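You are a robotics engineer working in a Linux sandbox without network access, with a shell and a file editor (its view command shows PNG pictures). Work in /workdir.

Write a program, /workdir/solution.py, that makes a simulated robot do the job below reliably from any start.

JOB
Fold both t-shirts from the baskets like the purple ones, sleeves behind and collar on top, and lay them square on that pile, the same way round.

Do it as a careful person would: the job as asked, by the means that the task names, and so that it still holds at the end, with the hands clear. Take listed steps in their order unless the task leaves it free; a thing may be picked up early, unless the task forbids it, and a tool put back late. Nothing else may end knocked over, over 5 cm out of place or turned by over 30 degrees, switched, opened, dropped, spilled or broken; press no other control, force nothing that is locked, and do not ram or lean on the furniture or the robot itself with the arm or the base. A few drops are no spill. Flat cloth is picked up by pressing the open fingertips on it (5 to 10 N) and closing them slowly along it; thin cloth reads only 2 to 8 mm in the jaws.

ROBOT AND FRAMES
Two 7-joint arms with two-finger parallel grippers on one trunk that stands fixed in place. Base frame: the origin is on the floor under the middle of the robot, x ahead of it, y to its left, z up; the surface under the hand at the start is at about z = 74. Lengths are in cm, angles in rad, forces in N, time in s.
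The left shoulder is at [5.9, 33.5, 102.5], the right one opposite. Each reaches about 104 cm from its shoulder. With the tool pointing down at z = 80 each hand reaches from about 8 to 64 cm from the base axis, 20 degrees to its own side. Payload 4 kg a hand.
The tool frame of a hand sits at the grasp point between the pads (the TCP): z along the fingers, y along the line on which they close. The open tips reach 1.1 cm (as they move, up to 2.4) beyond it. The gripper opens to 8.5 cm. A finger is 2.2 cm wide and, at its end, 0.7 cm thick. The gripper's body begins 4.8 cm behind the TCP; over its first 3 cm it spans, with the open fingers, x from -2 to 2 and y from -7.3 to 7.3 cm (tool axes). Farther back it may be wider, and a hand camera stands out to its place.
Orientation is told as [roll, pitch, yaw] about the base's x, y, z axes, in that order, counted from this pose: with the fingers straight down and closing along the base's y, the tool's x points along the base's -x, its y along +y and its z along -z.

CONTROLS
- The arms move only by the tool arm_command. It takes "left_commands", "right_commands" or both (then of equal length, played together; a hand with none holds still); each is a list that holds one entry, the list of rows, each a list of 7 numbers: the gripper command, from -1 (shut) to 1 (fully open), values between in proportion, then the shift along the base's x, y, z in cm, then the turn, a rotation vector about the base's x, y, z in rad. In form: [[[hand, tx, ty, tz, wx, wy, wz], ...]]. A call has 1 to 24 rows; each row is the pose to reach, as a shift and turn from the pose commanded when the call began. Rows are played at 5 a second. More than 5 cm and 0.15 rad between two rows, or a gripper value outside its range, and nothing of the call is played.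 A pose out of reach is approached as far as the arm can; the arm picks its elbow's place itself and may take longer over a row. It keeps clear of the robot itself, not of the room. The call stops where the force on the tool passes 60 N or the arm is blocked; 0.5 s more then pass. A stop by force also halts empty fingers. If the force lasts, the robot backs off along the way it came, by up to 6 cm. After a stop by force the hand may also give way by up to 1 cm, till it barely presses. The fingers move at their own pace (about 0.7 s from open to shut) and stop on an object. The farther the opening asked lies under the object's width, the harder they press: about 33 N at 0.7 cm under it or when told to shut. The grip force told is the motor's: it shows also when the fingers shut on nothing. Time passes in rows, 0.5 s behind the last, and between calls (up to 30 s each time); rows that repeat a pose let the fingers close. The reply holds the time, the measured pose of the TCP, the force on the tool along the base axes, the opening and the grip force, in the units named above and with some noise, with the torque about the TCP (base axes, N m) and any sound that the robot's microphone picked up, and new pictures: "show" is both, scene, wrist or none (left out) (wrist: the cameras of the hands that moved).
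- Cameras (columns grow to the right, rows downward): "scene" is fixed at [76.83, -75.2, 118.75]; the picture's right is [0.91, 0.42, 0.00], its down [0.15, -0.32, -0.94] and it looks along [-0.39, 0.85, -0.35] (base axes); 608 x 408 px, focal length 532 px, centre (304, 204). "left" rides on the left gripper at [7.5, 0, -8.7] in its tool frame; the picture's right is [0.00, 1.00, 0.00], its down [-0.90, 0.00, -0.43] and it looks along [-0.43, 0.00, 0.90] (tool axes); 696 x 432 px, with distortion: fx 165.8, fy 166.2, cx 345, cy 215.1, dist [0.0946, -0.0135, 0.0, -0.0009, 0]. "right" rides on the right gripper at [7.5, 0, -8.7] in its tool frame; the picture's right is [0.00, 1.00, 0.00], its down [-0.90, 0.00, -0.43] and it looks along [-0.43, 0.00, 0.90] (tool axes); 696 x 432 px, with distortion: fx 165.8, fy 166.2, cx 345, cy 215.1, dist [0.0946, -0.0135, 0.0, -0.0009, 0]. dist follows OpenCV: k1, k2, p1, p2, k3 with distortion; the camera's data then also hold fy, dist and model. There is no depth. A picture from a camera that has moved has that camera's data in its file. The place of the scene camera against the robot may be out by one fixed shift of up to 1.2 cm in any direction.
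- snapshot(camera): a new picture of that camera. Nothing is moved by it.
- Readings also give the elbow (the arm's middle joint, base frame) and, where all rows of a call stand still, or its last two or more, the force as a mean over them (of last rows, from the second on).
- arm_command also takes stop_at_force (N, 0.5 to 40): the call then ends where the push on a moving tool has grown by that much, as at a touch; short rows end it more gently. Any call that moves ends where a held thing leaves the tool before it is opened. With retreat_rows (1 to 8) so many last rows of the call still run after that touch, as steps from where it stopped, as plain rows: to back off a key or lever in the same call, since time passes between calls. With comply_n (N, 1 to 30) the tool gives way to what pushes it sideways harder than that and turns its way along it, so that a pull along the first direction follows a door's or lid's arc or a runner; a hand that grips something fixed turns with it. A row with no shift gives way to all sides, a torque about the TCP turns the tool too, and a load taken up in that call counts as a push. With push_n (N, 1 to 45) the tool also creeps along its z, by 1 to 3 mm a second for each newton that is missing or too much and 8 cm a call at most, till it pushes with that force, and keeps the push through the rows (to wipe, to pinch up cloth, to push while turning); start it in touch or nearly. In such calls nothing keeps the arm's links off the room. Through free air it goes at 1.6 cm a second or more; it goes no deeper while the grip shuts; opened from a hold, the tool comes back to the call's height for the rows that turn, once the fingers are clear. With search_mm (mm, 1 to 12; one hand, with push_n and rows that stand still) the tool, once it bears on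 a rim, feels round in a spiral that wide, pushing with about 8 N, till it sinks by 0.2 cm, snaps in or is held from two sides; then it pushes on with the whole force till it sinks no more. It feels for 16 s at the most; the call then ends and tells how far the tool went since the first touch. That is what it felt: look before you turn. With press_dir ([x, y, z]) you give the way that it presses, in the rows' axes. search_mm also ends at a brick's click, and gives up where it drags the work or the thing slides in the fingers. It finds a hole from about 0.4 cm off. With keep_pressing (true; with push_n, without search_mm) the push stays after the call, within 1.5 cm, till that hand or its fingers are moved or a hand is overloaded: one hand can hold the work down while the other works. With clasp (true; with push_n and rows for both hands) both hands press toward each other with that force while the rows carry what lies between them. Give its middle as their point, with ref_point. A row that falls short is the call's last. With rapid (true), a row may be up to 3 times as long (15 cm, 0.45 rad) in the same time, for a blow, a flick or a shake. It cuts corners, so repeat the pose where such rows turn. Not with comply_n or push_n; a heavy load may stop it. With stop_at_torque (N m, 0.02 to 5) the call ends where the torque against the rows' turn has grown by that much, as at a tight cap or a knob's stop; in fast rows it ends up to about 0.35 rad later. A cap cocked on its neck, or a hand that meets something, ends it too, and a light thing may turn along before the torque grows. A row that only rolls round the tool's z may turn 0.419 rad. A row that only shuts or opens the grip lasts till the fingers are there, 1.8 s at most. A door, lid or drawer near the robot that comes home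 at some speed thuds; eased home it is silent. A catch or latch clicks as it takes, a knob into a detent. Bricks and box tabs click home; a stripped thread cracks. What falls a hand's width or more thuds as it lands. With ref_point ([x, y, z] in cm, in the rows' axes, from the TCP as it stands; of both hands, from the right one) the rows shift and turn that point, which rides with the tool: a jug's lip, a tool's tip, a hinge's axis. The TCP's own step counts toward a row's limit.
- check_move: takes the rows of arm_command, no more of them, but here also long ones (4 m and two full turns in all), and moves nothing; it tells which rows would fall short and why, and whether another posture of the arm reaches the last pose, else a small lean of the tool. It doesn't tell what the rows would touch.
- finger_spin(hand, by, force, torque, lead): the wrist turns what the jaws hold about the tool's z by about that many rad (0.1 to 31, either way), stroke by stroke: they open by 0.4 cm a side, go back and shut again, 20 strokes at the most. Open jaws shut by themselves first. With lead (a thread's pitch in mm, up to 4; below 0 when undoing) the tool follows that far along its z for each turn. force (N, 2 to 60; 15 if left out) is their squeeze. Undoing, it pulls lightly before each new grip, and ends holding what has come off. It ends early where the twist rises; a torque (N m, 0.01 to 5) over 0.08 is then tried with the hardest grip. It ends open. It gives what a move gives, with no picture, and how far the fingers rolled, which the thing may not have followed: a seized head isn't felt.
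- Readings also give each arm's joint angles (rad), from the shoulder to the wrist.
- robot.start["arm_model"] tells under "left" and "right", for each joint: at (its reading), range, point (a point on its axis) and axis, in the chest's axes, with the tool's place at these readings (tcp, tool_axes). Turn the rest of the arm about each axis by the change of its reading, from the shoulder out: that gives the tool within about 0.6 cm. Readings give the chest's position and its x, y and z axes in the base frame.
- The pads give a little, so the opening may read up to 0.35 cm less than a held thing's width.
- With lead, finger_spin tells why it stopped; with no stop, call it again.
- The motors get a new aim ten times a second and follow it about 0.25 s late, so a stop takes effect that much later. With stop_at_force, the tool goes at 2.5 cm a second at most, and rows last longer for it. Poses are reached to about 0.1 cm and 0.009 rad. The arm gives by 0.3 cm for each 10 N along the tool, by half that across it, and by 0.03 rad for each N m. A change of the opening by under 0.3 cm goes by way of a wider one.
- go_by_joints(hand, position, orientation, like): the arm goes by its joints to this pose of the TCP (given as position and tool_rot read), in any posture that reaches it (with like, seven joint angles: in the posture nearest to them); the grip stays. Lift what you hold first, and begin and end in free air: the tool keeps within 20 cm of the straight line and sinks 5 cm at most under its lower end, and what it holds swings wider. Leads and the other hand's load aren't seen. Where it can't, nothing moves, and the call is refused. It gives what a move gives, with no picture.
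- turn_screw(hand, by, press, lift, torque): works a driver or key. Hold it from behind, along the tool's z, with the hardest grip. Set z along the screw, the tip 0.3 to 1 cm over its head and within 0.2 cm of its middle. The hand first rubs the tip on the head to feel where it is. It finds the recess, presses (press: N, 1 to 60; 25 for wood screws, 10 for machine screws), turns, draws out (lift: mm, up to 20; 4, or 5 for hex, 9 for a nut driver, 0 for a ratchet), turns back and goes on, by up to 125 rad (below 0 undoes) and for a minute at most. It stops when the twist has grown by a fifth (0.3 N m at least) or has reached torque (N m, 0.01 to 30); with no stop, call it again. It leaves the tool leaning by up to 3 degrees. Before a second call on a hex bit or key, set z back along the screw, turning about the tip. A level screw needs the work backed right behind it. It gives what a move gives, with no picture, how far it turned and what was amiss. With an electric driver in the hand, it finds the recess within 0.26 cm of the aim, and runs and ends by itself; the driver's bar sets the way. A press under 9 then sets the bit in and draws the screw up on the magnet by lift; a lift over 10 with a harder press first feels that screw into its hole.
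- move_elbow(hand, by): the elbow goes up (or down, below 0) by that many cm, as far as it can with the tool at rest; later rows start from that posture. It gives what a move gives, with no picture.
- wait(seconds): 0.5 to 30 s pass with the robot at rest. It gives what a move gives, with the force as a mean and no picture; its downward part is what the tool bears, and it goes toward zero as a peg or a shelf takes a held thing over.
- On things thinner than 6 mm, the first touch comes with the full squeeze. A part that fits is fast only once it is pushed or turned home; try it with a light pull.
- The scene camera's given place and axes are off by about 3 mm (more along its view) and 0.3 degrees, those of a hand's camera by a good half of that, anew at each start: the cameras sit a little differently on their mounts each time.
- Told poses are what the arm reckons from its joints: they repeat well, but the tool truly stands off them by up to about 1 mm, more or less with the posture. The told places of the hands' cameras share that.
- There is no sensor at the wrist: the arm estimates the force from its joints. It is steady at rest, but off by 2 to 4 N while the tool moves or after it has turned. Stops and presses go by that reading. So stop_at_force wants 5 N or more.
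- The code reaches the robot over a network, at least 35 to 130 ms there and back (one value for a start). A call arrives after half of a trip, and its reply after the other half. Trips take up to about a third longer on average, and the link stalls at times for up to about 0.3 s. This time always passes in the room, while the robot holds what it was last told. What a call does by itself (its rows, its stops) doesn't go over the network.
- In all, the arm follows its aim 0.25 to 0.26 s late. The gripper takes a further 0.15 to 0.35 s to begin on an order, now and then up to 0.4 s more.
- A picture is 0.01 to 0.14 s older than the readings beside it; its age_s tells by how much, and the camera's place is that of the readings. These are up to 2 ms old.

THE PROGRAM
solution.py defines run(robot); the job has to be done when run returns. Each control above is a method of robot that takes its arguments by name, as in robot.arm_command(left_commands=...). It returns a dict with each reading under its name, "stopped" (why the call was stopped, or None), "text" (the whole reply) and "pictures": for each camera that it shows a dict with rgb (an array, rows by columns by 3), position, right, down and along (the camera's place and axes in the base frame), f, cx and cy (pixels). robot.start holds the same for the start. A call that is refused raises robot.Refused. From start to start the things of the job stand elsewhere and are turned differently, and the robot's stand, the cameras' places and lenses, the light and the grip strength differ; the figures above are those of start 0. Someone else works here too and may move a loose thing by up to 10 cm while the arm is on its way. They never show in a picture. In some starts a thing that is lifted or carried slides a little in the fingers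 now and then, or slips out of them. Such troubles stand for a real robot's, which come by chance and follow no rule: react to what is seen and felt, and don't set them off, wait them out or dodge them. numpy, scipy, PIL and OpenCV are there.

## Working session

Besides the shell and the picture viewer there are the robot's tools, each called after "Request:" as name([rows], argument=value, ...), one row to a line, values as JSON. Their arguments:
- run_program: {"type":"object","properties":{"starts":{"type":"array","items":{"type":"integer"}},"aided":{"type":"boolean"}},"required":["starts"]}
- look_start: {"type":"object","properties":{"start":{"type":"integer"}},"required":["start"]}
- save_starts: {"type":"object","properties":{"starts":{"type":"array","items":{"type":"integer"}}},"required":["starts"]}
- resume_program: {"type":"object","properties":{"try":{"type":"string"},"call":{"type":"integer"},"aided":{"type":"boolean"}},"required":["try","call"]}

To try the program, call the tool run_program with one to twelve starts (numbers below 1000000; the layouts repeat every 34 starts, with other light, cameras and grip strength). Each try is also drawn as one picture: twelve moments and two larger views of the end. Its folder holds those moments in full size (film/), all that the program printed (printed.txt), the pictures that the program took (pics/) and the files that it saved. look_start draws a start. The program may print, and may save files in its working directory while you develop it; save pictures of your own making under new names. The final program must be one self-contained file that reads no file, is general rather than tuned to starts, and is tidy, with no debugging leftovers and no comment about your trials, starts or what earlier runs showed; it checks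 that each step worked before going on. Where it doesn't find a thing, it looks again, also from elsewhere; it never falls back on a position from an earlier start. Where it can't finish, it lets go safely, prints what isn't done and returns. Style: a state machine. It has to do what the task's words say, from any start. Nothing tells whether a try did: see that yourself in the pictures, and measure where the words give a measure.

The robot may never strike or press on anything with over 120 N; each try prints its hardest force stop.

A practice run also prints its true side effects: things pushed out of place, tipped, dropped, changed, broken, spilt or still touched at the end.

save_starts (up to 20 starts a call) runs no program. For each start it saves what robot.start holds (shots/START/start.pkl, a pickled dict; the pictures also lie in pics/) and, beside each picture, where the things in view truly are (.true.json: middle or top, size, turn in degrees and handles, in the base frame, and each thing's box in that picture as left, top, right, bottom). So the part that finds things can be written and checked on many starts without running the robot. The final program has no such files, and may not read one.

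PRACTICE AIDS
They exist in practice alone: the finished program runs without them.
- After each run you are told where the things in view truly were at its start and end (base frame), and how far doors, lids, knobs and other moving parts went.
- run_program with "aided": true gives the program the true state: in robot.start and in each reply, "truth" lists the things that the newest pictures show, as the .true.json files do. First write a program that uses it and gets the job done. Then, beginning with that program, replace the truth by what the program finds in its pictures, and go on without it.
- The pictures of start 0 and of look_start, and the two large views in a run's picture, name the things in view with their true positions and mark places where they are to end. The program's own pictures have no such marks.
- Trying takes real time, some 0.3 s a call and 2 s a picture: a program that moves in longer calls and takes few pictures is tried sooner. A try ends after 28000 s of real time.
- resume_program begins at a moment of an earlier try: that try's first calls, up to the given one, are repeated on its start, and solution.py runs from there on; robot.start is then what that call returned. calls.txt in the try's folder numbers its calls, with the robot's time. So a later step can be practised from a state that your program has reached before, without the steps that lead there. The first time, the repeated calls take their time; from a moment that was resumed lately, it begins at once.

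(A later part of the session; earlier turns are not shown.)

Request:
run_program(starts=[528,517,514,522,526,510,519,512,537,540,533,516], aided=true)

```text
start 528: the program ran to its end; ended at 930 s after 421 calls; force stops 0; side effects: none; picture: runs/020_start528/film.png
truly, at the start (base frame, cm): yellow t-shirt middle [64.7, 53.4, 77.0], its own corners (two of the hem, then the upper outer ends) [[63.0, 54.3, 74.5], [66.0, 48.2, 74.5], [67.9, 44.5, 74.9], [58.6, 61.1, 74.5]], the middle of its top edge [63.9, 41.9, 74.5], 24% lying open; orange t-shirt middle [86.4, -27.2, 77.0], its own corners (two of the hem, then the upper outer ends) [[88.2, -27.9, 74.5], [84.5, -22.2, 74.5], [82.2, -18.7, 74.9], [93.3, -34.2, 74.5]], the middle of its top edge [85.8, -15.7, 74.5], 24% lying open
truly, at the end (base frame, cm): yellow t-shirt middle [91.8, 56.1, 77.9], its own corners (two of the hem, then the upper outer ends) [[99.2, 60.1, 76.7], [100.5, 48.1, 78.4], [95.0, 52.5, 78.6], [91.8, 60.4, 76.2]], the middle of its top edge [104.1, 56.8, 78.3], 28% lying open; orange t-shirt middle [91.6, 57.5, 80.1], its own corners (two of the hem, then the upper outer ends) [[98.4, 62.6, 77.6], [96.3, 48.1, 80.9], [95.7, 52.1, 81.4], [98.2, 63.1, 77.8]], the middle of its top edge [104.5, 56.7, 79.2], 31% lying open; pink kit box right front ear middle [56.1, -53.7, 74.1], turned to -0.0 degrees (shut 90.0, open 0.0); cream basket middle [65.3, 51.8, 76.0], turned -94.0 degrees; pink kit box inner wall middle [66.2, -48.1, 74.1], turned to 0.0 degrees (shut 90.0, open 0.0); pink kit box right side middle [56.1, -64.4, 74.1], turned to -0.0 degrees (shut 90.0, open 0.0); pink kit box wall top middle [66.2, -50.9, 74.1], turned to -0.0 degrees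 (shut 90.0, open 0.0); pink kit box front wall middle [66.2, -53.7, 74.1], turned to -0.0 degrees (shut 90.0, open 0.0)
truly, parts that move: pink kit box inner wall turns from 90 (shut) to 0 (open) degrees: 0 at the start, 0 to 0 on the way, 0 at the end; pink kit box wall top turns from 90 (shut) to 0 (open) degrees: -0 at the start, -0 to -0 on the way, -0 at the end; pink kit box left front ear turns from 90 (shut) to 0 (open) degrees: -0 at the start, -0 to -0 on the way, -0 at the end; pink kit box front wall turns from 90 (shut) to 0 (open) degrees: -0 at the start, -0 to -0 on the way, -0 at the end; pink kit box right front ear turns from 90 (shut) to 0 (open) degrees: -0 at the start, -0 to -0 on the way, -0 at the end; pink kit box right side turns from 90 (shut) to 0 (open) degrees: -0 at the start, -0 to -0 on the way, -0 at the end; pink kit box left side turns from 90 (shut) to 0 (open) degrees: -0 at the start, -0 to -0 on the way, -0 at the end
Both shirts lie folded on the pile.

start 517: the program ran to its end; ended at 671 s after 293 calls; force stops 0; side effects: none; picture: runs/020_start517/film.png
truly, at the start (base frame, cm): yellow t-shirt middle [38.1, 72.6, 77.0], its own corners (two of the hem, then the upper outer ends) [[36.4, 73.3, 74.5], [39.8, 67.5, 74.5], [42.0, 63.9, 74.9], [31.5, 79.8, 74.5]], the middle of its top edge [38.2, 61.1, 74.5], 24% lying open; orange t-shirt middle [36.6, 5.3, 77.0], its own corners (two of the hem, then the upper outer ends) [[38.4, 4.6, 74.5], [34.7, 10.3, 74.5], [32.4, 13.8, 74.9], [43.4, -1.7, 74.5]], the middle of its top edge [36.0, 16.8, 74.5], 24% lying open; grey basket middle [35.8, 6.9, 76.0], turned -88.0 degrees; cream basket middle [38.9, 71.0, 76.0], turned -90.0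 degrees; folded purple t-shirt middle [64.5, 69.5, 77.1], turned -89.0 degrees
truly, at the end (base frame, cm): yellow t-shirt middle [62.8, 70.7, 79.1], its own corners (two of the hem, then the upper outer ends) [[69.7, 76.8, 78.8], [71.0, 66.4, 78.8], [66.8, 71.5, 79.5], [66.4, 80.1, 78.9]], the middle of its top edge [75.0, 70.5, 78.4], 31% lying open; orange t-shirt middle [63.3, 70.8, 81.6], its own corners (two of the hem, then the upper outer ends) [[71.3, 75.2, 80.8], [71.6, 65.4, 80.6], [67.5, 63.6, 81.5], [67.9, 76.7, 83.0]], the middle of its top edge [75.0, 69.7, 78.7], 28% lying open; cream basket middle [38.9, 71.0, 76.0], turned -90.0 degrees; pink kit box left side middle [46.4, -44.4, 74.1], turned to -0.0 degrees (shut 90.0, open 0.0); pink kit box middle [36.2, -44.4, 74.1], turned -180.0 degrees; bead pot middle [54.2, -41.5, 74.8], turned -90.0 degrees; bead pot middle [54.2, -49.0, 74.8], turned -90.0 degrees; pink kit box left back ear middle [46.3, -55.1, 74.1], turned to 0.0 degrees (shut 90.0, open 0.0); pink kit box left front ear middle [46.4, -33.7, 74.1], turned to -0.0 degrees (shut 90.0, open 0.0); pink kit box back wall middle [36.2, -55.1, 74.1], turned to -0.0 degrees (shut 90.0, open 0.0); bead pot middle [54.2, -34.0, 74.8], turned -90.0 degrees; leaflet middle [69.9, -51.0, 87.3], turned -90.0 degrees; pink kit box front wall middle [36.2, -33.8, 74.1], turned to -0.0 degrees (shut 90.0, open 0.0); elastic reel middle [54.2, -57.0, 74.8], turned -90.0 degrees; folded purple t-shirt middle [64.1, 69.2, 77.1], turned -84.0 degrees; pink kit box wall top middle [36.2, -30.9, 74.1], turned to -0.0 degrees (shut 90.0, open 0.0)
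truly, parts that move: pink kit box inner wall turns from 90 (shut) to 0 (open) degrees: 0 at the start, 0 to 0 on the way, 0 at the end; pink kit box wall top turns from 90 (shut) to 0 (open) degrees: -0 at the start, -0 to -0 on the way, -0 at the end; pink kit box front wall turns from 90 (shut) to 0 (open) degrees: -0 at the start, -0 to -0 on the way, -0 at the end; pink kit box right front ear turns from 90 (shut) to 0 (open) degrees: -0 at the start, -0 to -0 on the way, -0 at the end; pink kit box left front ear turns from 90 (shut) to 0 (open) degrees: -0 at the start, -0 to -0 on the way, -0 at the end; pink kit box left side turns from 90 (shut) to 0 (open) degrees: -0 at the start, -0 to -0 on the way, -0 at the end; pink kit box left back ear turns from 90 (shut) to 0 (open) degrees: 0 at the start, 0 to 0 on the way, 0 at the end; pink kit box back wall turns from 90 (shut) to 0 (open) degrees: -0 at the start, -0 to -0 on the way, -0 at the end
Both shirts lie folded on the pile.

start 514: the program ran to its end; ended at 533 s after 231 calls; force stops 0; side effects: none; picture: runs/020_start514/film.png
truly, at the start (base frame, cm): yellow t-shirt middle [39.0, 36.3, 77.0], its own corners (two of the hem, then the upper outer ends) [[37.3, 37.2, 74.5], [40.2, 31.1, 74.5], [42.0, 27.3, 74.9], [33.1, 44.2, 74.5]], the middle of its top edge [38.0, 24.8, 74.5], 24% lying open; orange t-shirt middle [50.0, -33.0, 77.0], its own corners (two of the hem, then the upper outer ends) [[51.6, -34.2, 74.5], [49.4, -27.7, 74.5], [48.1, -23.7, 74.9], [55.0, -41.5, 74.5]], the middle of its top edge [52.3, -21.8, 74.5], 23% lying open; cream basket middle [39.6, 34.6, 76.0], turned -95.0 degrees; folded purple t-shirt middle [69.5, 34.6, 77.1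], turned -89.0 degrees; folded purple t-shirt middle [70.5, 35.0, 75.0], turned -91.0 degrees; grey basket middle [49.6, -31.3, 76.0], turned -102.0 degrees
truly, at the end (base frame, cm): yellow t-shirt middle [68.1, 34.7, 79.3], its own corners (two of the hem, then the upper outer ends) [[74.9, 45.0, 77.7], [76.0, 31.1, 78.7], [72.2, 29.9, 79.2], [72.4, 36.4, 79.9]], the middle of its top edge [80.3, 35.9, 78.3], 30% lying open; orange t-shirt middle [68.4, 34.7, 81.7], its own corners (two of the hem, then the upper outer ends) [[76.1, 42.2, 80.4], [78.1, 31.8, 80.4], [73.4, 29.0, 81.9], [71.9, 35.7, 82.3]], the middle of its top edge [79.5, 33.1, 78.9], 29% lying open; cream basket middle [39.6, 34.6, 76.0], turned -95.0 degrees; grey basket middle [49.5, -31.4, 76.0], turned -102.0 degrees; pink kit box inner wall middle [41.2, -63.1, 74.1], turned to 0.0 degrees (shut 90.0, open 0.0); pink kit box wall top middle [41.2, -65.9, 74.1], turned to -0.0 degrees (shut 90.0, open 0.0); folded purple t-shirt middle [69.3, 34.1, 77.1], turned -85.0 degrees; pink kit box front wall middle [41.2, -68.7, 74.1], turned to -0.0 degrees (shut 90.0, open 0.0); pink kit box left front ear middle [51.4, -68.7, 74.1], turned to -0.0 degrees (shut 90.0, open 0.0); folded purple t-shirt middle [70.6, 34.7, 75.0], turned -88.0 degrees; pink kit box right front ear middle [31.1, -68.7, 74.1], turned to -0.0 degrees (shut 90.0, open 0.0); bead pot middle [59.2, -69.0, 74.8], turned -90.0 degrees
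truly, parts that move: pink kit box inner wall turns from 90 (shut) to 0 (open) degrees: 0 at the start, 0 to 0 on the way, 0 at the end; pink kit box wall top turns from 90 (shut) to 0 (open) degrees: -0 at the start, -0 to -0 on the way, -0 at the end; pink kit box front wall turns from 90 (shut) to 0 (open) degrees: -0 at the start, -0 to -0 on the way, -0 at the end; pink kit box right front ear turns from 90 (shut) to 0 (open) degrees: -0 at the start, -0 to -0 on the way, -0 at the end; pink kit box left front ear turns from 90 (shut) to 0 (open) degrees: -0 at the start, -0 to -0 on the way, -0 at the end; pink kit box left side turns from 90 (shut) to 0 (open) degrees: -0 at the start, -0 to -0 on the way, -0 at the end; pink kit box right side turns from 90 (shut) to 0 (open) degrees: -0 at the start, -0 to -0 on the way, -0 at the end; pink kit box left back ear turns from 90 (shut) to 0 (open) degrees: 0 at the start, 0 to 0 on the way, 0 at the end
Both shirts lie folded on the pile.

start 522: the program ran to its end; ended at 547 s after 237 calls; force stops 0; side effects: none; picture: runs/020_start522/film.png
truly, at the start (base frame, cm): yellow t-shirt middle [43.7, 53.2, 77.0], its own corners (two of the hem, then the upper outer ends) [[42.1, 54.3, 74.5], [44.7, 48.0, 74.5], [46.4, 44.1, 74.9], [38.2, 61.4, 74.5]], the middle of its top edge [42.2, 41.8, 74.5], 24% lying open; orange t-shirt middle [50.7, -20.2, 77.0], its own corners (two of the hem, then the upper outer ends) [[52.5, -20.9, 74.5], [48.9, -15.2, 74.5], [46.6, -11.6, 74.9], [57.4, -27.3, 74.5]], the middle of its top edge [50.3, -8.7, 74.5], 24% lying open; cream basket middle [44.3, 51.6, 76.0], turned -98.0 degrees; folded purple t-shirt middle [74.5, 49.5, 77.1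], turned -89.0 degrees; folded purple t-shirt middle [75.5, 49.9, 75.0], turned -91.0 degrees; grey basket middle [49.9, -18.6, 76.0], turned -89.0 degrees
truly, at the end (base frame, cm): yellow t-shirt middle [73.2, 51.0, 79.2], its own corners (two of the hem, then the upper outer ends) [[80.4, 58.3, 78.6], [81.8, 46.6, 78.7], [76.3, 46.1, 79.0], [73.1, 55.6, 78.9]], the middle of its top edge [85.6, 51.9, 77.9], 30% lying open; orange t-shirt middle [73.6, 50.8, 81.5], its own corners (two of the hem, then the upper outer ends) [[79.7, 56.2, 80.4], [81.7, 47.7, 80.9], [77.5, 50.1, 81.0], [74.5, 56.3, 82.1]], the middle of its top edge [85.6, 49.4, 78.4], 30% lying open; cream basket middle [44.3, 51.6, 76.0], turned -98.0 degrees; pink kit box inner wall middle [46.2, -48.1, 74.1], turned to 0.0 degrees (shut 90.0, open 0.0); pink kit box wall top middle [46.2, -50.9, 74.1], turned to -0.0 degrees (shut 90.0, open 0.0); pink kit box front wall middle [46.2, -53.8, 74.1], turned to -0.0 degrees (shut 90.0, open 0.0); pink kit box right front ear middle [36.0, -53.7, 74.1], turned to -0.0 degrees (shut 90.0, open 0.0); pink kit box left front ear middle [56.4, -53.7, 74.1], turned to -0.0 degrees (shut 90.0, open 0.0); pink kit box middle [46.2, -64.4, 74.1], turned -180.0 degrees; pink kit box right side middle [36.0, -64.4, 74.1], turned to -0.0 degrees (shut 90.0, open 0.0); bead pot middle [64.2, -54.0, 74.8], turned -90.0 degrees; pink kit box left side middle [56.4, -64.4, 74.1], turned to -0.0 degrees (shut 90.0, open 0.0); bead pot middle [64.2, -61.5, 74.8], turned -90.0 degrees; grey basket middle [50.3, -18.6, 76.0], turned -89.0 degrees; folded purple t-shirt middle [74.1, 49.2, 77.1], turned -85.0 degrees
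truly, parts that move: pink kit box inner wall turns from 90 (shut) to 0 (open) degrees: 0 at the start, 0 to 0 on the way, 0 at the end; pink kit box wall top turns from 90 (shut) to 0 (open) degrees: -0 at the start, -0 to -0 on the way, -0 at the end; pink kit box front wall turns from 90 (shut) to 0 (open) degrees: -0 at the start, -0 to -0 on the way, -0 at the end; pink kit box right front ear turns from 90 (shut) to 0 (open) degrees: -0 at the start, -0 to -0 on the way, -0 at the end; pink kit box left front ear turns from 90 (shut) to 0 (open) degrees: -0 at the start, -0 to -0 on the way, -0 at the end; pink kit box right side turns from 90 (shut) to 0 (open) degrees: -0 at the start, -0 to -0 on the way, -0 at the end; pink kit box left side turns from 90 (shut) to 0 (open) degrees: -0 at the start, -0 to -0 on the way, -0 at the end; pink kit box left back ear turns from 90 (shut) to 0 (open) degrees: 0 at the start, 0 to 0 on the way, 0 at the end
Both shirts lie folded on the pile.

start 526: the program ran to its end; ended at 696 s after 314 calls; force stops 0; side effects: none; picture: runs/020_start526/film.png
truly, at the start (base frame, cm): yellow t-shirt middle [50.1, 61.3, 77.0], its own corners (two of the hem, then the upper outer ends) [[48.3, 61.9, 74.5], [52.3, 56.4, 74.5], [54.8, 53.0, 74.9], [42.9, 67.9, 74.5]], the middle of its top edge [51.3, 49.8, 74.5], 24% lying open; orange t-shirt middle [60.8, -6.4, 77.0], its own corners (two of the hem, then the upper outer ends) [[62.5, -7.4, 74.5], [59.9, -1.2, 74.5], [58.2, 2.7, 74.9], [66.4, -14.5, 74.5]], the middle of its top edge [62.3, 5.0, 74.5], 24% lying open; cream basket middle [51.0, 59.7, 76.0], turned -84.0 degrees; grey basket middle [60.3, -4.8, 76.0], turned -98.0 degrees
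truly, at the end (base frame, cm): yellow t-shirt middle [77.8, 61.4, 79.3], its own corners (two of the hem, then the upper outer ends) [[83.7, 65.8, 79.4], [85.4, 56.7, 79.1], [81.1, 55.6, 78.9], [79.9, 68.0, 79.2]], the middle of its top edge [90.4, 61.2, 78.3], 30% lying open; orange t-shirt middle [78.1, 60.6, 81.8], its own corners (two of the hem, then the upper outer ends) [[85.2, 65.6, 80.5], [85.9, 57.0, 80.5], [79.7, 59.6, 81.0], [82.9, 64.6, 81.1]], the middle of its top edge [90.0, 59.4, 78.7], 29% lying open; cream basket middle [51.0, 59.7, 76.0], turned -84.0 degrees; pink kit box right front ear middle [41.0, -43.7, 74.1], turned to -0.0 degrees (shut 90.0, open 0.0); pink kit box front wall middle [51.2, -43.8, 74.1], turned to -0.0 degrees (shut 90.0, open 0.0); pink kit box wall top middle [51.2, -40.9, 74.1], turned to -0.0 degrees (shut 90.0, open 0.0); pink kit box inner wall middle [51.2, -38.1, 74.1], turned to 0.0 degrees (shut 90.0, open 0.0); pink kit box right side middle [41.0, -54.4, 74.1], turned to -0.0 degrees (shut 90.0, open 0.0); pink kit box middle [51.2, -54.4, 74.1], turned -180.0 degrees; pink kit box left front ear middle [61.4, -43.7, 74.1], turned to -0.0 degrees (shut 90.0, open 0.0); pink kit box left side middle [61.4, -54.4, 74.1], turned to -0.0 degrees (shut 90.0, open 0.0); pink kit box right back ear middle [41.1, -65.1, 74.1], turned to 0.0 degrees (shut 90.0, open 0.0); pink kit box back wall middle [51.2, -65.1, 74.1], turned to -0.0 degrees (shut 90.0, open 0.0); bead pot middle [69.2, -44.0, 74.8], turned -90.0 degrees; bead pot middle [69.2, -51.5, 74.8], turned -90.0 degrees; pink kit box left back ear middle [61.3, -65.1, 74.1], turned to 0.0 degrees (shut 90.0, open 0.0)
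truly, parts that move: pink kit box inner wall turns from 90 (shut) to 0 (open) degrees: 0 at the start, 0 to 0 on the way, 0 at the end; pink kit box wall top turns from 90 (shut) to 0 (open) degrees: -0 at the start, -0 to -0 on the way, -0 at the end; pink kit box front wall turns from 90 (shut) to 0 (open) degrees: -0 at the start, -0 to -0 on the way, -0 at the end; pink kit box right front ear turns from 90 (shut) to 0 (open) degrees: -0 at the start, -0 to -0 on the way, -0 at the end; pink kit box left front ear turns from 90 (shut) to 0 (open) degrees: -0 at the start, -0 to -0 on the way, -0 at the end; pink kit box right side turns from 90 (shut) to 0 (open) degrees: -0 at the start, -0 to -0 on the way, -0 at the end; pink kit box left side turns from 90 (shut) to 0 (open) degrees: -0 at the start, -0 to -0 on the way, -0 at the end; pink kit box right back ear turns from 90 (shut) to 0 (open) degrees: 0 at the start, 0 to 0 on the way, 0 at the end
Both shirts lie folded on the pile.

start 510: the program ran to its end; ended at 955 s after 412 calls; force stops 0; side effects: none; picture: runs/020_start510/film.png
truly, at the start (base frame, cm): yellow t-shirt middle [53.0, 54.7, 77.0], its own corners (two of the hem, then the upper outer ends) [[51.2, 55.4, 74.5], [54.7, 49.6, 74.5], [56.9, 46.0, 74.9], [46.3, 61.9, 74.5]], the middle of its top edge [53.1, 43.2, 74.5], 24% lying open; orange t-shirt middle [62.5, -17.4, 77.0], its own corners (two of the hem, then the upper outer ends) [[64.0, -18.5, 74.5], [62.1, -12.0, 74.5], [60.9, -8.0, 74.9], [67.1, -26.0, 74.5]], the middle of its top edge [65.3, -6.2, 74.5], 24% lying open; cream basket middle [53.7, 53.1, 76.0], turned -90.0 degrees; grey basket middle [62.2, -15.6, 76.0], turned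 -104.0 degrees; folded purple t-shirt middle [84.5, 49.5, 77.1], turned -89.0 degrees
truly, at the end (base frame, cm): yellow t-shirt middle [84.6, 51.7, 79.2], its own corners (two of the hem, then the upper outer ends) [[88.3, 61.3, 77.5], [91.8, 44.8, 78.3], [89.4, 48.7, 79.0], [87.6, 57.9, 79.0]], the middle of its top edge [97.8, 50.4, 78.4], 31% lying open; orange t-shirt middle [84.8, 50.5, 81.7], its own corners (two of the hem, then the upper outer ends) [[87.7, 56.3, 81.6], [90.6, 44.0, 80.4], [90.0, 51.3, 80.7], [91.8, 53.0, 79.6]], the middle of its top edge [99.3, 47.9, 78.3], 33% lying open; cream basket middle [53.7, 53.1, 76.0], turned -90.0 degrees; pink kit box right front ear middle [46.0, -53.7, 74.1], turned to -0.0 degrees (shut 90.0, open 0.0); pink kit box inner wall middle [56.2, -48.1, 74.1], turned to 0.0 degrees (shut 90.0, open 0.0); pink kit box wall top middle [56.2, -50.9, 74.1], turned to -0.0 degrees (shut 90.0, open 0.0); pink kit box front wall middle [56.2, -53.8, 74.1], turned to -0.0 degrees (shut 90.0, open 0.0); pink kit box right side middle [46.0, -64.4, 74.1], turned to -0.0 degrees (shut 90.0, open 0.0); pink kit box middle [56.2, -64.4, 74.1], turned -180.0 degrees; pink kit box left front ear middle [66.4, -53.7, 74.1], turned to -0.0 degrees (shut 90.0, open 0.0)
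truly, parts that move: pink kit box inner wall turns from 90 (shut) to 0 (open) degrees: 0 at the start, 0 to 0 on the way, 0 at the end; pink kit box wall top turns from 90 (shut) to 0 (open) degrees: -0 at the start, -0 to -0 on the way, -0 at the end; pink kit box front wall turns from 90 (shut) to 0 (open) degrees: -0 at the start, -0 to -0 on the way, -0 at the end; pink kit box right front ear turns from 90 (shut) to 0 (open) degrees: -0 at the start, -0 to -0 on the way, -0 at the end; pink kit box right side turns from 90 (shut) to 0 (open) degrees: -0 at the start, -0 to -0 on the way, -0 at the end; pink kit box left front ear turns from 90 (shut) to 0 (open) degrees: -0 at the start, -0 to -0 on the way, -0 at the end
Both shirts lie folded on the pile.

start 519: the program ran to its end; ended at 596 s after 255 calls; force stops 1, the hardest at 60 N; side effects: none; picture: runs/020_start519/film.png
truly, at the start (base frame, cm): yellow t-shirt middle [58.3, 34.6, 77.0], its own corners (two of the hem, then the upper outer ends) [[56.5, 35.4, 74.5], [59.9, 29.6, 74.5], [62.1, 25.9, 74.9], [51.6, 41.9, 74.5]], the middle of its top edge [58.3, 23.1, 74.5], 24% lying open; orange t-shirt middle [69.0, -36.3, 77.0], its own corners (two of the hem, then the upper outer ends) [[70.1, -37.8, 74.5], [70.2, -31.1, 74.5], [70.2, -26.8, 74.9], [70.9, -45.9, 74.5]], the middle of its top edge [74.9, -26.4, 74.5], 24% lying open; cream basket middle [59.0, 33.0, 76.0], turned -90.0 degrees
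truly, at the end (base frame, cm): yellow t-shirt middle [83.0, 30.6, 79.2], its own corners (two of the hem, then the upper outer ends) [[90.4, 36.2, 79.1], [91.4, 26.6, 78.5], [84.5, 25.7, 79.9], [86.3, 35.9, 79.0]], the middle of its top edge [94.6, 31.2, 78.3], 29% lying open; orange t-shirt middle [83.4, 30.5, 81.7], its own corners (two of the hem, then the upper outer ends) [[89.9, 38.0, 81.7], [92.0, 24.2, 80.8], [86.0, 27.1, 81.5], [88.0, 31.8, 81.4]], the middle of its top edge [94.5, 30.4, 78.7], 30% lying open; cream basket middle [60.1, 33.3, 76.0], turned -93.0 degrees; pink kit box inner wall middle [56.2, -68.1, 74.1], turned to 0.0 degrees (shut 90.0, open 0.0); grey basket middle [69.2, -34.3, 76.0], turned -120.0 degrees; pink kit box wall top middle [56.2, -70.9, 74.1], turned to -0.0 degrees (shut 90.0, open 0.0); pink kit box right front ear middle [46.1, -73.7, 74.1], turned to -0.0 degrees (shut 90.0, open 0.0)
truly, parts that move: pink kit box inner wall turns from 90 (shut) to 0 (open) degrees: 0 at the start, 0 to 0 on the way, 0 at the end; pink kit box wall top turns from 90 (shut) to 0 (open) degrees: -0 at the start, -0 to -0 on the way, -0 at the end; pink kit box right front ear turns from 90 (shut) to 0 (open) degrees: -0 at the start, -0 to -0 on the way, -0 at the end; pink kit box left front ear turns from 90 (shut) to 0 (open) degrees: -0 at the start, -0 to -0 on the way, -0 at the end; pink kit box front wall turns from 90 (shut) to 0 (open) degrees: -0 at the start, -0 to -0 on the way, -0 at the end; pink kit box left side turns from 90 (shut) to 0 (open) degrees: -0 at the start, -0 to -0 on the way, -0 at the end; pink kit box right side turns from 90 (shut) to 0 (open) degrees: -0 at the start, -0 to -0 on the way, -0 at the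 end; pink kit box left back ear turns from 90 (shut) to 0 (open) degrees: 0 at the start, 0 to 0 on the way, 0 at the end
Both shirts lie folded on the pile.

start 512: the program ran to its end; ended at 684 s after 305 calls; force stops 0; side effects: none; picture: runs/020_start512/film.png
truly, at the start (base frame, cm): yellow t-shirt middle [59.7, 35.8, 77.0], its own corners (two of the hem, then the upper outer ends) [[58.1, 36.9, 74.5], [60.4, 30.5, 74.5], [61.9, 26.5, 74.9], [54.5, 44.2, 74.5]], the middle of its top edge [57.7, 24.5, 74.5], 24% lying open; orange t-shirt middle [61.1, -39.0, 77.0], its own corners (two of the hem, then the upper outer ends) [[62.9, -39.5, 74.5], [58.7, -34.2, 74.5], [56.1, -30.9, 74.9], [68.6, -45.3, 74.5]], the middle of its top edge [59.4, -27.6, 74.5], 24% lying open; cream basket middle [60.1, 34.1, 76.0], turned -101.0 degrees; grey basket middle [60.1, -37.5, 76.0], turned -82.0 degrees
truly, at the end (base frame, cm): yellow t-shirt middle [87.5, 37.2, 78.6], its own corners (two of the hem, then the upper outer ends) [[95.2, 42.6, 77.6], [94.9, 33.9, 78.9], [91.5, 34.3, 79.0], [88.6, 41.6, 78.8]], the middle of its top edge [100.1, 38.1, 78.3], 28% lying open; orange t-shirt middle [88.2, 37.4, 81.1], its own corners (two of the hem, then the upper outer ends) [[96.4, 41.1, 80.0], [94.6, 30.0, 80.9], [91.2, 29.6, 81.6], [89.6, 41.8, 81.2]], the middle of its top edge [99.9, 37.1, 78.6], 30% lying open; cream basket middle [60.1, 34.1, 76.0], turned -101.0 degrees; grey basket middle [59.3, -37.6, 76.0], turned -83.0 degrees; pink kit box right front ear middle [51.0, -68.7, 74.1], turned to -0.0 degrees (shut 90.0, open 0.0); pink kit box inner wall middle [61.2, -63.1, 74.1], turned to 0.0 degrees (shut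 90.0, open 0.0); pink kit box wall top middle [61.2, -65.9, 74.1], turned to -0.0 degrees (shut 90.0, open 0.0); pink kit box front wall middle [61.2, -68.8, 74.1], turned to -0.0 degrees (shut 90.0, open 0.0)
truly, parts that move: pink kit box inner wall turns from 90 (shut) to 0 (open) degrees: 0 at the start, 0 to 0 on the way, 0 at the end; pink kit box wall top turns from 90 (shut) to 0 (open) degrees: -0 at the start, -0 to -0 on the way, -0 at the end; pink kit box right front ear turns from 90 (shut) to 0 (open) degrees: -0 at the start, -0 to -0 on the way, -0 at the end; pink kit box front wall turns from 90 (shut) to 0 (open) degrees: -0 at the start, -0 to -0 on the way, -0 at the end; pink kit box left front ear turns from 90 (shut) to 0 (open) degrees: -0 at the start, -0 to -0 on the way, -0 at the end
Both shirts lie folded on the pile.

start 537: the program ran to its end; ended at 798 s after 354 calls; force stops 0; side effects: none; picture: runs/020_start537/film.png
truly, at the start (base frame, cm): yellow t-shirt middle [60.1, 35.9, 77.0], its own corners (two of the hem, then the upper outer ends) [[58.6, 37.0, 74.5], [60.7, 30.6, 74.5], [62.0, 26.6, 74.9], [55.3, 44.4, 74.5]], the middle of its top edge [57.7, 24.6, 74.5], 24% lying open; orange t-shirt middle [81.8, -40.6, 77.0], its own corners (two of the hem, then the upper outer ends) [[82.9, -42.1, 74.5], [82.7, -35.4, 74.5], [82.6, -31.2, 74.9], [84.1, -50.2, 74.5]], the middle of its top edge [87.2, -30.5, 74.5], 24% lying open; cream basket middle [60.5, 34.2, 76.0], turned -102.0 degrees
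truly, at the end (base frame, cm): yellow t-shirt middle [88.2, 38.3, 78.8], its own corners (two of the hem, then the upper outer ends) [[96.2, 45.5, 76.4], [95.0, 33.0, 78.9], [93.4, 31.5, 79.5], [90.0, 44.1, 78.8]], the middle of its top edge [101.0, 38.4, 78.2], 30% lying open; orange t-shirt middle [87.2, 37.5, 81.4], its own corners (two of the hem, then the upper outer ends) [[94.7, 43.7, 80.5], [93.1, 32.7, 81.3], [92.3, 30.6, 81.7], [89.5, 37.9, 82.3]], the middle of its top edge [99.4, 36.8, 78.7], 31% lying open; cream basket middle [60.5, 34.2, 76.0], turned -102.0 degrees; pink kit box right front ear middle [51.1, -68.7, 74.1], turned to -0.0 degrees (shut 90.0, open 0.0); pink kit box inner wall middle [61.2, -63.1, 74.1], turned to 0.0 degrees (shut 90.0, open 0.0); pink kit box wall top middle [61.2, -65.9, 74.1], turned to -0.0 degrees (shut 90.0, open 0.0); pink kit box front wall middle [61.2, -68.7, 74.1], turned to -0.0 degrees (shut 90.0, open 0.0)
truly, parts that move: pink kit box inner wall turns from 90 (shut) to 0 (open) degrees: 0 at the start, 0 to 0 on the way, 0 at the end; pink kit box wall top turns from 90 (shut) to 0 (open) degrees: -0 at the start, -0 to -0 on the way, -0 at the end; pink kit box left front ear turns from 90 (shut) to 0 (open) degrees: -0 at the start, -0 to -0 on the way, -0 at the end; pink kit box front wall turns from 90 (shut) to 0 (open) degrees: -0 at the start, -0 to -0 on the way, -0 at the end; pink kit box right front ear turns from 90 (shut) to 0 (open) degrees: -0 at the start, -0 to -0 on the way, -0 at the end; pink kit box left side turns from 90 (shut) to 0 (open) degrees: -0 at the start, -0 to -0 on the way, -0 at the end; pink kit box right side turns from 90 (shut) to 0 (open) degrees: -0 at the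 start, -0 to -0 on the way, -0 at the end; pink kit box left back ear turns from 90 (shut) to 0 (open) degrees: 0 at the start, 0 to 0 on the way, 0 at the end
Both shirts lie folded on the pile.

start 540: the program ran to its end; ended at 1037 s after 406 calls; force stops 0; side effects: none; picture: runs/020_start540/film.png
truly, at the start (base frame, cm): yellow t-shirt middle [36.0, 80.0, 77.0], its own corners (two of the hem, then the upper outer ends) [[34.1, 80.5, 74.5], [38.4, 75.3, 74.5], [41.1, 72.0, 74.9], [28.3, 86.2, 74.5]], the middle of its top edge [37.8, 68.7, 74.5], 24% lying open; orange t-shirt middle [41.0, 8.3, 77.0], its own corners (two of the hem, then the upper outer ends) [[42.7, 7.6, 74.5], [39.3, 13.4, 74.5], [37.1, 17.0, 74.9], [47.6, 1.1, 74.5]], the middle of its top edge [40.9, 19.8, 74.5], 24% lying open; grey basket middle [40.2, 9.9, 76.0], turned -90.0 degrees; pink kit box inner wall middle [36.2, -18.1, 74.1], turned to 0.0 degrees (shut 90.0, open 0.0); pink kit box wall top middle [36.2, -20.9, 74.1], turned to -0.0 degrees (shut 90.0, open 0.0); pink kit box front wall middle [36.2, -23.8, 74.1], turned to -0.0 degrees (shut 90.0, open 0.0); pink kit box left front ear middle [46.4, -23.7, 74.1], turned to -0.0 degrees (shut 90.0, open 0.0); pink kit box right front ear middle [26.0, -23.7, 74.1], turned to -0.0 degrees (shut 90.0, open 0.0); cream basket middle [37.0, 78.6, 76.0], turned -81.0 degrees
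truly, at the end (base frame, cm): yellow t-shirt middle [62.4, 77.6, 79.6], its own corners (two of the hem, then the upper outer ends) [[70.8, 82.6, 78.6], [69.7, 73.4, 78.9], [64.2, 71.9, 80.3], [65.7, 82.7, 80.7]], the middle of its top edge [75.1, 77.5, 78.3], 28% lying open; orange t-shirt middle [32.0, 36.5, 75.3], its own corners (two of the hem, then the upper outer ends) [[22.7, 22.5, 76.1], [46.9, 23.7, 74.1], [29.6, 20.1, 75.0], [27.8, 51.1, 76.2]], the middle of its top edge [36.0, 43.7, 74.9], 43% lying open; grey basket middle [33.8, 1.3, 76.0], turned -90.0 degrees; cream basket middle [37.0, 78.6, 76.0], turned -81.0 degrees; folded purple t-shirt middle [64.8, 76.5, 77.1], turned -88.0 degrees; folded purple t-shirt middle [65.8, 76.7, 75.0], turned -91.0 degrees; pink kit box inner wall middle [36.2, -18.1, 74.1], turned to 0.0 degrees (shut 90.0, open 0.0)
truly, parts that move: pink kit box inner wall turns from 90 (shut) to 0 (open) degrees: 0 at the start, 0 to 0 on the way, 0 at the end; pink kit box wall top turns from 90 (shut) to 0 (open) degrees: -0 at the start, -0 to -0 on the way, -0 at the end; pink kit box front wall turns from 90 (shut) to 0 (open) degrees: -0 at the start, -0 to -0 on the way, -0 at the end; pink kit box left front ear turns from 90 (shut) to 0 (open) degrees: -0 at the start, -0 to -0 on the way, -0 at the end; pink kit box right front ear turns from 90 (shut) to 0 (open) degrees: -0 at the start, -0 to -0 on the way, -0 at the end; pink kit box left back ear turns from 90 (shut) to 0 (open) degrees: 0 at the start, 0 to 0 on the way, 0 at the end; pink kit box back wall turns from 90 (shut) to 0 (open) degrees: -0 at the start, -0 to -0 on the way, -0 at the end; pink kit box left side turns from 90 (shut) to 0 (open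) degrees: -0 at the start, -0 to -0 on the way, -0 at the end

start 533: the program ran to its end; ended at 519 s after 225 calls; force stops 0; side effects: none; picture: runs/020_start533/film.png
truly, at the start (base frame, cm): yellow t-shirt middle [37.7, 37.8, 77.0], its own corners (two of the hem, then the upper outer ends) [[35.9, 38.5, 74.5], [39.8, 32.9, 74.5], [42.2, 29.4, 74.9], [30.6, 44.6, 74.5]], the middle of its top edge [38.6, 26.4, 74.5], 24% lying open; orange t-shirt middle [42.1, -33.8, 77.0], its own corners (two of the hem, then the upper outer ends) [[43.8, -34.7, 74.5], [40.9, -28.7, 74.5], [39.0, -24.9, 74.9], [48.1, -41.6, 74.5]], the middle of its top edge [43.0, -22.4, 74.5], 24% lying open; cream basket middle [38.6, 36.3, 76.0], turned -86.0 degrees; folded purple t-shirt middle [69.5, 34.5, 77.1], turned -89.0 degrees; folded purple t-shirt middle [70.5, 34.9, 75.0], turned -91.0 degrees; grey basket middle [41.5, -32.2, 76.0], turned -95.0 degrees
truly, at the end (base frame, cm): yellow t-shirt middle [67.9, 32.9, 79.3], its own corners (two of the hem, then the upper outer ends) [[77.4, 38.1, 78.6], [78.0, 27.2, 78.4], [70.3, 29.9, 79.5], [73.8, 36.0, 79.2]], the middle of its top edge [78.8, 32.9, 79.3], 27% lying open; orange t-shirt middle [67.9, 33.5, 81.7], its own corners (two of the hem, then the upper outer ends) [[76.4, 38.0, 80.5], [76.8, 29.7, 80.5], [69.6, 29.9, 81.3], [71.2, 39.0, 81.2]], the middle of its top edge [79.4, 31.8, 79.3], 29% lying open; cream basket middle [38.6, 36.3, 76.0], turned -86.0 degrees; grey basket middle [41.8, -32.0, 76.0], turned -96.0 degrees; pink kit box inner wall middle [41.2, -63.1, 74.1], turned to 0.0 degrees (shut 90.0, open 0.0); pink kit box wall top middle [41.2, -65.9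, 74.1], turned to -0.0 degrees (shut 90.0, open 0.0); folded purple t-shirt middle [69.5, 32.7, 77.1], turned -88.0 degrees; pink kit box front wall middle [41.2, -68.8, 74.1], turned to -0.0 degrees (shut 90.0, open 0.0); pink kit box left front ear middle [51.4, -68.7, 74.1], turned to -0.0 degrees (shut 90.0, open 0.0); folded purple t-shirt middle [70.5, 33.1, 75.0], turned -91.0 degrees; pink kit box right front ear middle [31.0, -68.7, 74.1], turned to -0.0 degrees (shut 90.0, open 0.0); bead pot middle [59.2, -69.0, 74.8], turned -90.0 degrees
truly, parts that move: pink kit box inner wall turns from 90 (shut) to 0 (open) degrees: 0 at the start, 0 to 0 on the way, 0 at the end; pink kit box wall top turns from 90 (shut) to 0 (open) degrees: -0 at the start, -0 to -0 on the way, -0 at the end; pink kit box front wall turns from 90 (shut) to 0 (open) degrees: -0 at the start, -0 to -0 on the way, -0 at the end; pink kit box right front ear turns from 90 (shut) to 0 (open) degrees: -0 at the start, -0 to -0 on the way, -0 at the end; pink kit box left front ear turns from 90 (shut) to 0 (open) degrees: -0 at the start, -0 to -0 on the way, -0 at the end; pink kit box left side turns from 90 (shut) to 0 (open) degrees: -0 at the start, -0 to -0 on the way, -0 at the end; pink kit box right side turns from 90 (shut) to 0 (open) degrees: -0 at the start, -0 to -0 on the way, -0 at the end; pink kit box left back ear turns from 90 (shut) to 0 (open) degrees: 0 at the start, 0 to 0 on the way, 0 at the end
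Both shirts lie folded on the pile.

start 516: the program ran to its end; ended at 1078 s after 458 calls; force stops 0; side effects: none; picture: runs/020_start516/film.png
truly, at the start (base frame, cm): yellow t-shirt middle [58.5, 63.5, 77.0], its own corners (two of the hem, then the upper outer ends) [[56.7, 64.2, 74.5], [60.4, 58.5, 74.5], [62.8, 55.0, 74.9], [51.6, 70.5, 74.5]], the middle of its top edge [59.1, 52.0, 74.5], 24% lying open; orange t-shirt middle [69.4, -7.4, 77.0], its own corners (two of the hem, then the upper outer ends) [[71.2, -8.0, 74.5], [67.2, -2.5, 74.5], [64.7, 0.8, 74.9], [76.7, -14.0, 74.5]], the middle of its top edge [68.1, 4.0, 74.5], 24% lying open; cream basket middle [59.3, 61.9, 76.0], turned -87.0 degrees
truly, at the end (base frame, cm): yellow t-shirt middle [88.7, 57.3, 79.4], its own corners (two of the hem, then the upper outer ends) [[92.9, 65.5, 78.6], [92.8, 45.9, 75.0], [93.9, 52.6, 78.3], [93.6, 63.3, 79.6]], the middle of its top edge [101.9, 55.7, 76.8], 35% lying open; orange t-shirt middle [60.4, 20.8, 74.6], its own corners (two of the hem, then the upper outer ends) [[76.6, 2.5, 74.4], [79.9, 33.5, 75.0], [51.2, 46.3, 75.6], [54.8, 1.4, 74.1]], the middle of its top edge [63.5, 23.7, 74.7], 67% lying open; grey basket middle [59.6, -14.7, 76.0], turned -90.0 degrees; cream basket middle [59.3, 61.9, 76.0], turned -87.0 degrees; folded purple t-shirt middle [89.7, 56.8, 77.1], turned -92.0 degrees; folded purple t-shirt middle [90.5, 56.2, 75.0], turned -95.0 degrees
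truly, parts that move: pink kit box inner wall turns from 90 (shut) to 0 (open) degrees: 0 at the start, 0 to 0 on the way, 0 at the end; pink kit box wall top turns from 90 (shut) to 0 (open) degrees: -0 at the start, -0 to -0 on the way, -0 at the end; pink kit box front wall turns from 90 (shut) to 0 (open) degrees: -0 at the start, -0 to -0 on the way, -0 at the end; pink kit box right front ear turns from 90 (shut) to 0 (open) degrees: -0 at the start, -0 to -0 on the way, -0 at the end; pink kit box left front ear turns from 90 (shut) to 0 (open) degrees: -0 at the start, -0 to -0 on the way, -0 at the end; pink kit box right side turns from 90 (shut) to 0 (open) degrees: -0 at the start, -0 to -0 on the way, -0 at the end; pink kit box right back ear turns from 90 (shut) to 0 (open) degrees: 0 at the start, 0 to 0 on the way, 0 at the end; pink kit box back wall turns from 90 (shut) to 0 (open) degrees: -0 at the start, -0 to -0 on the way, -0 at the end
```

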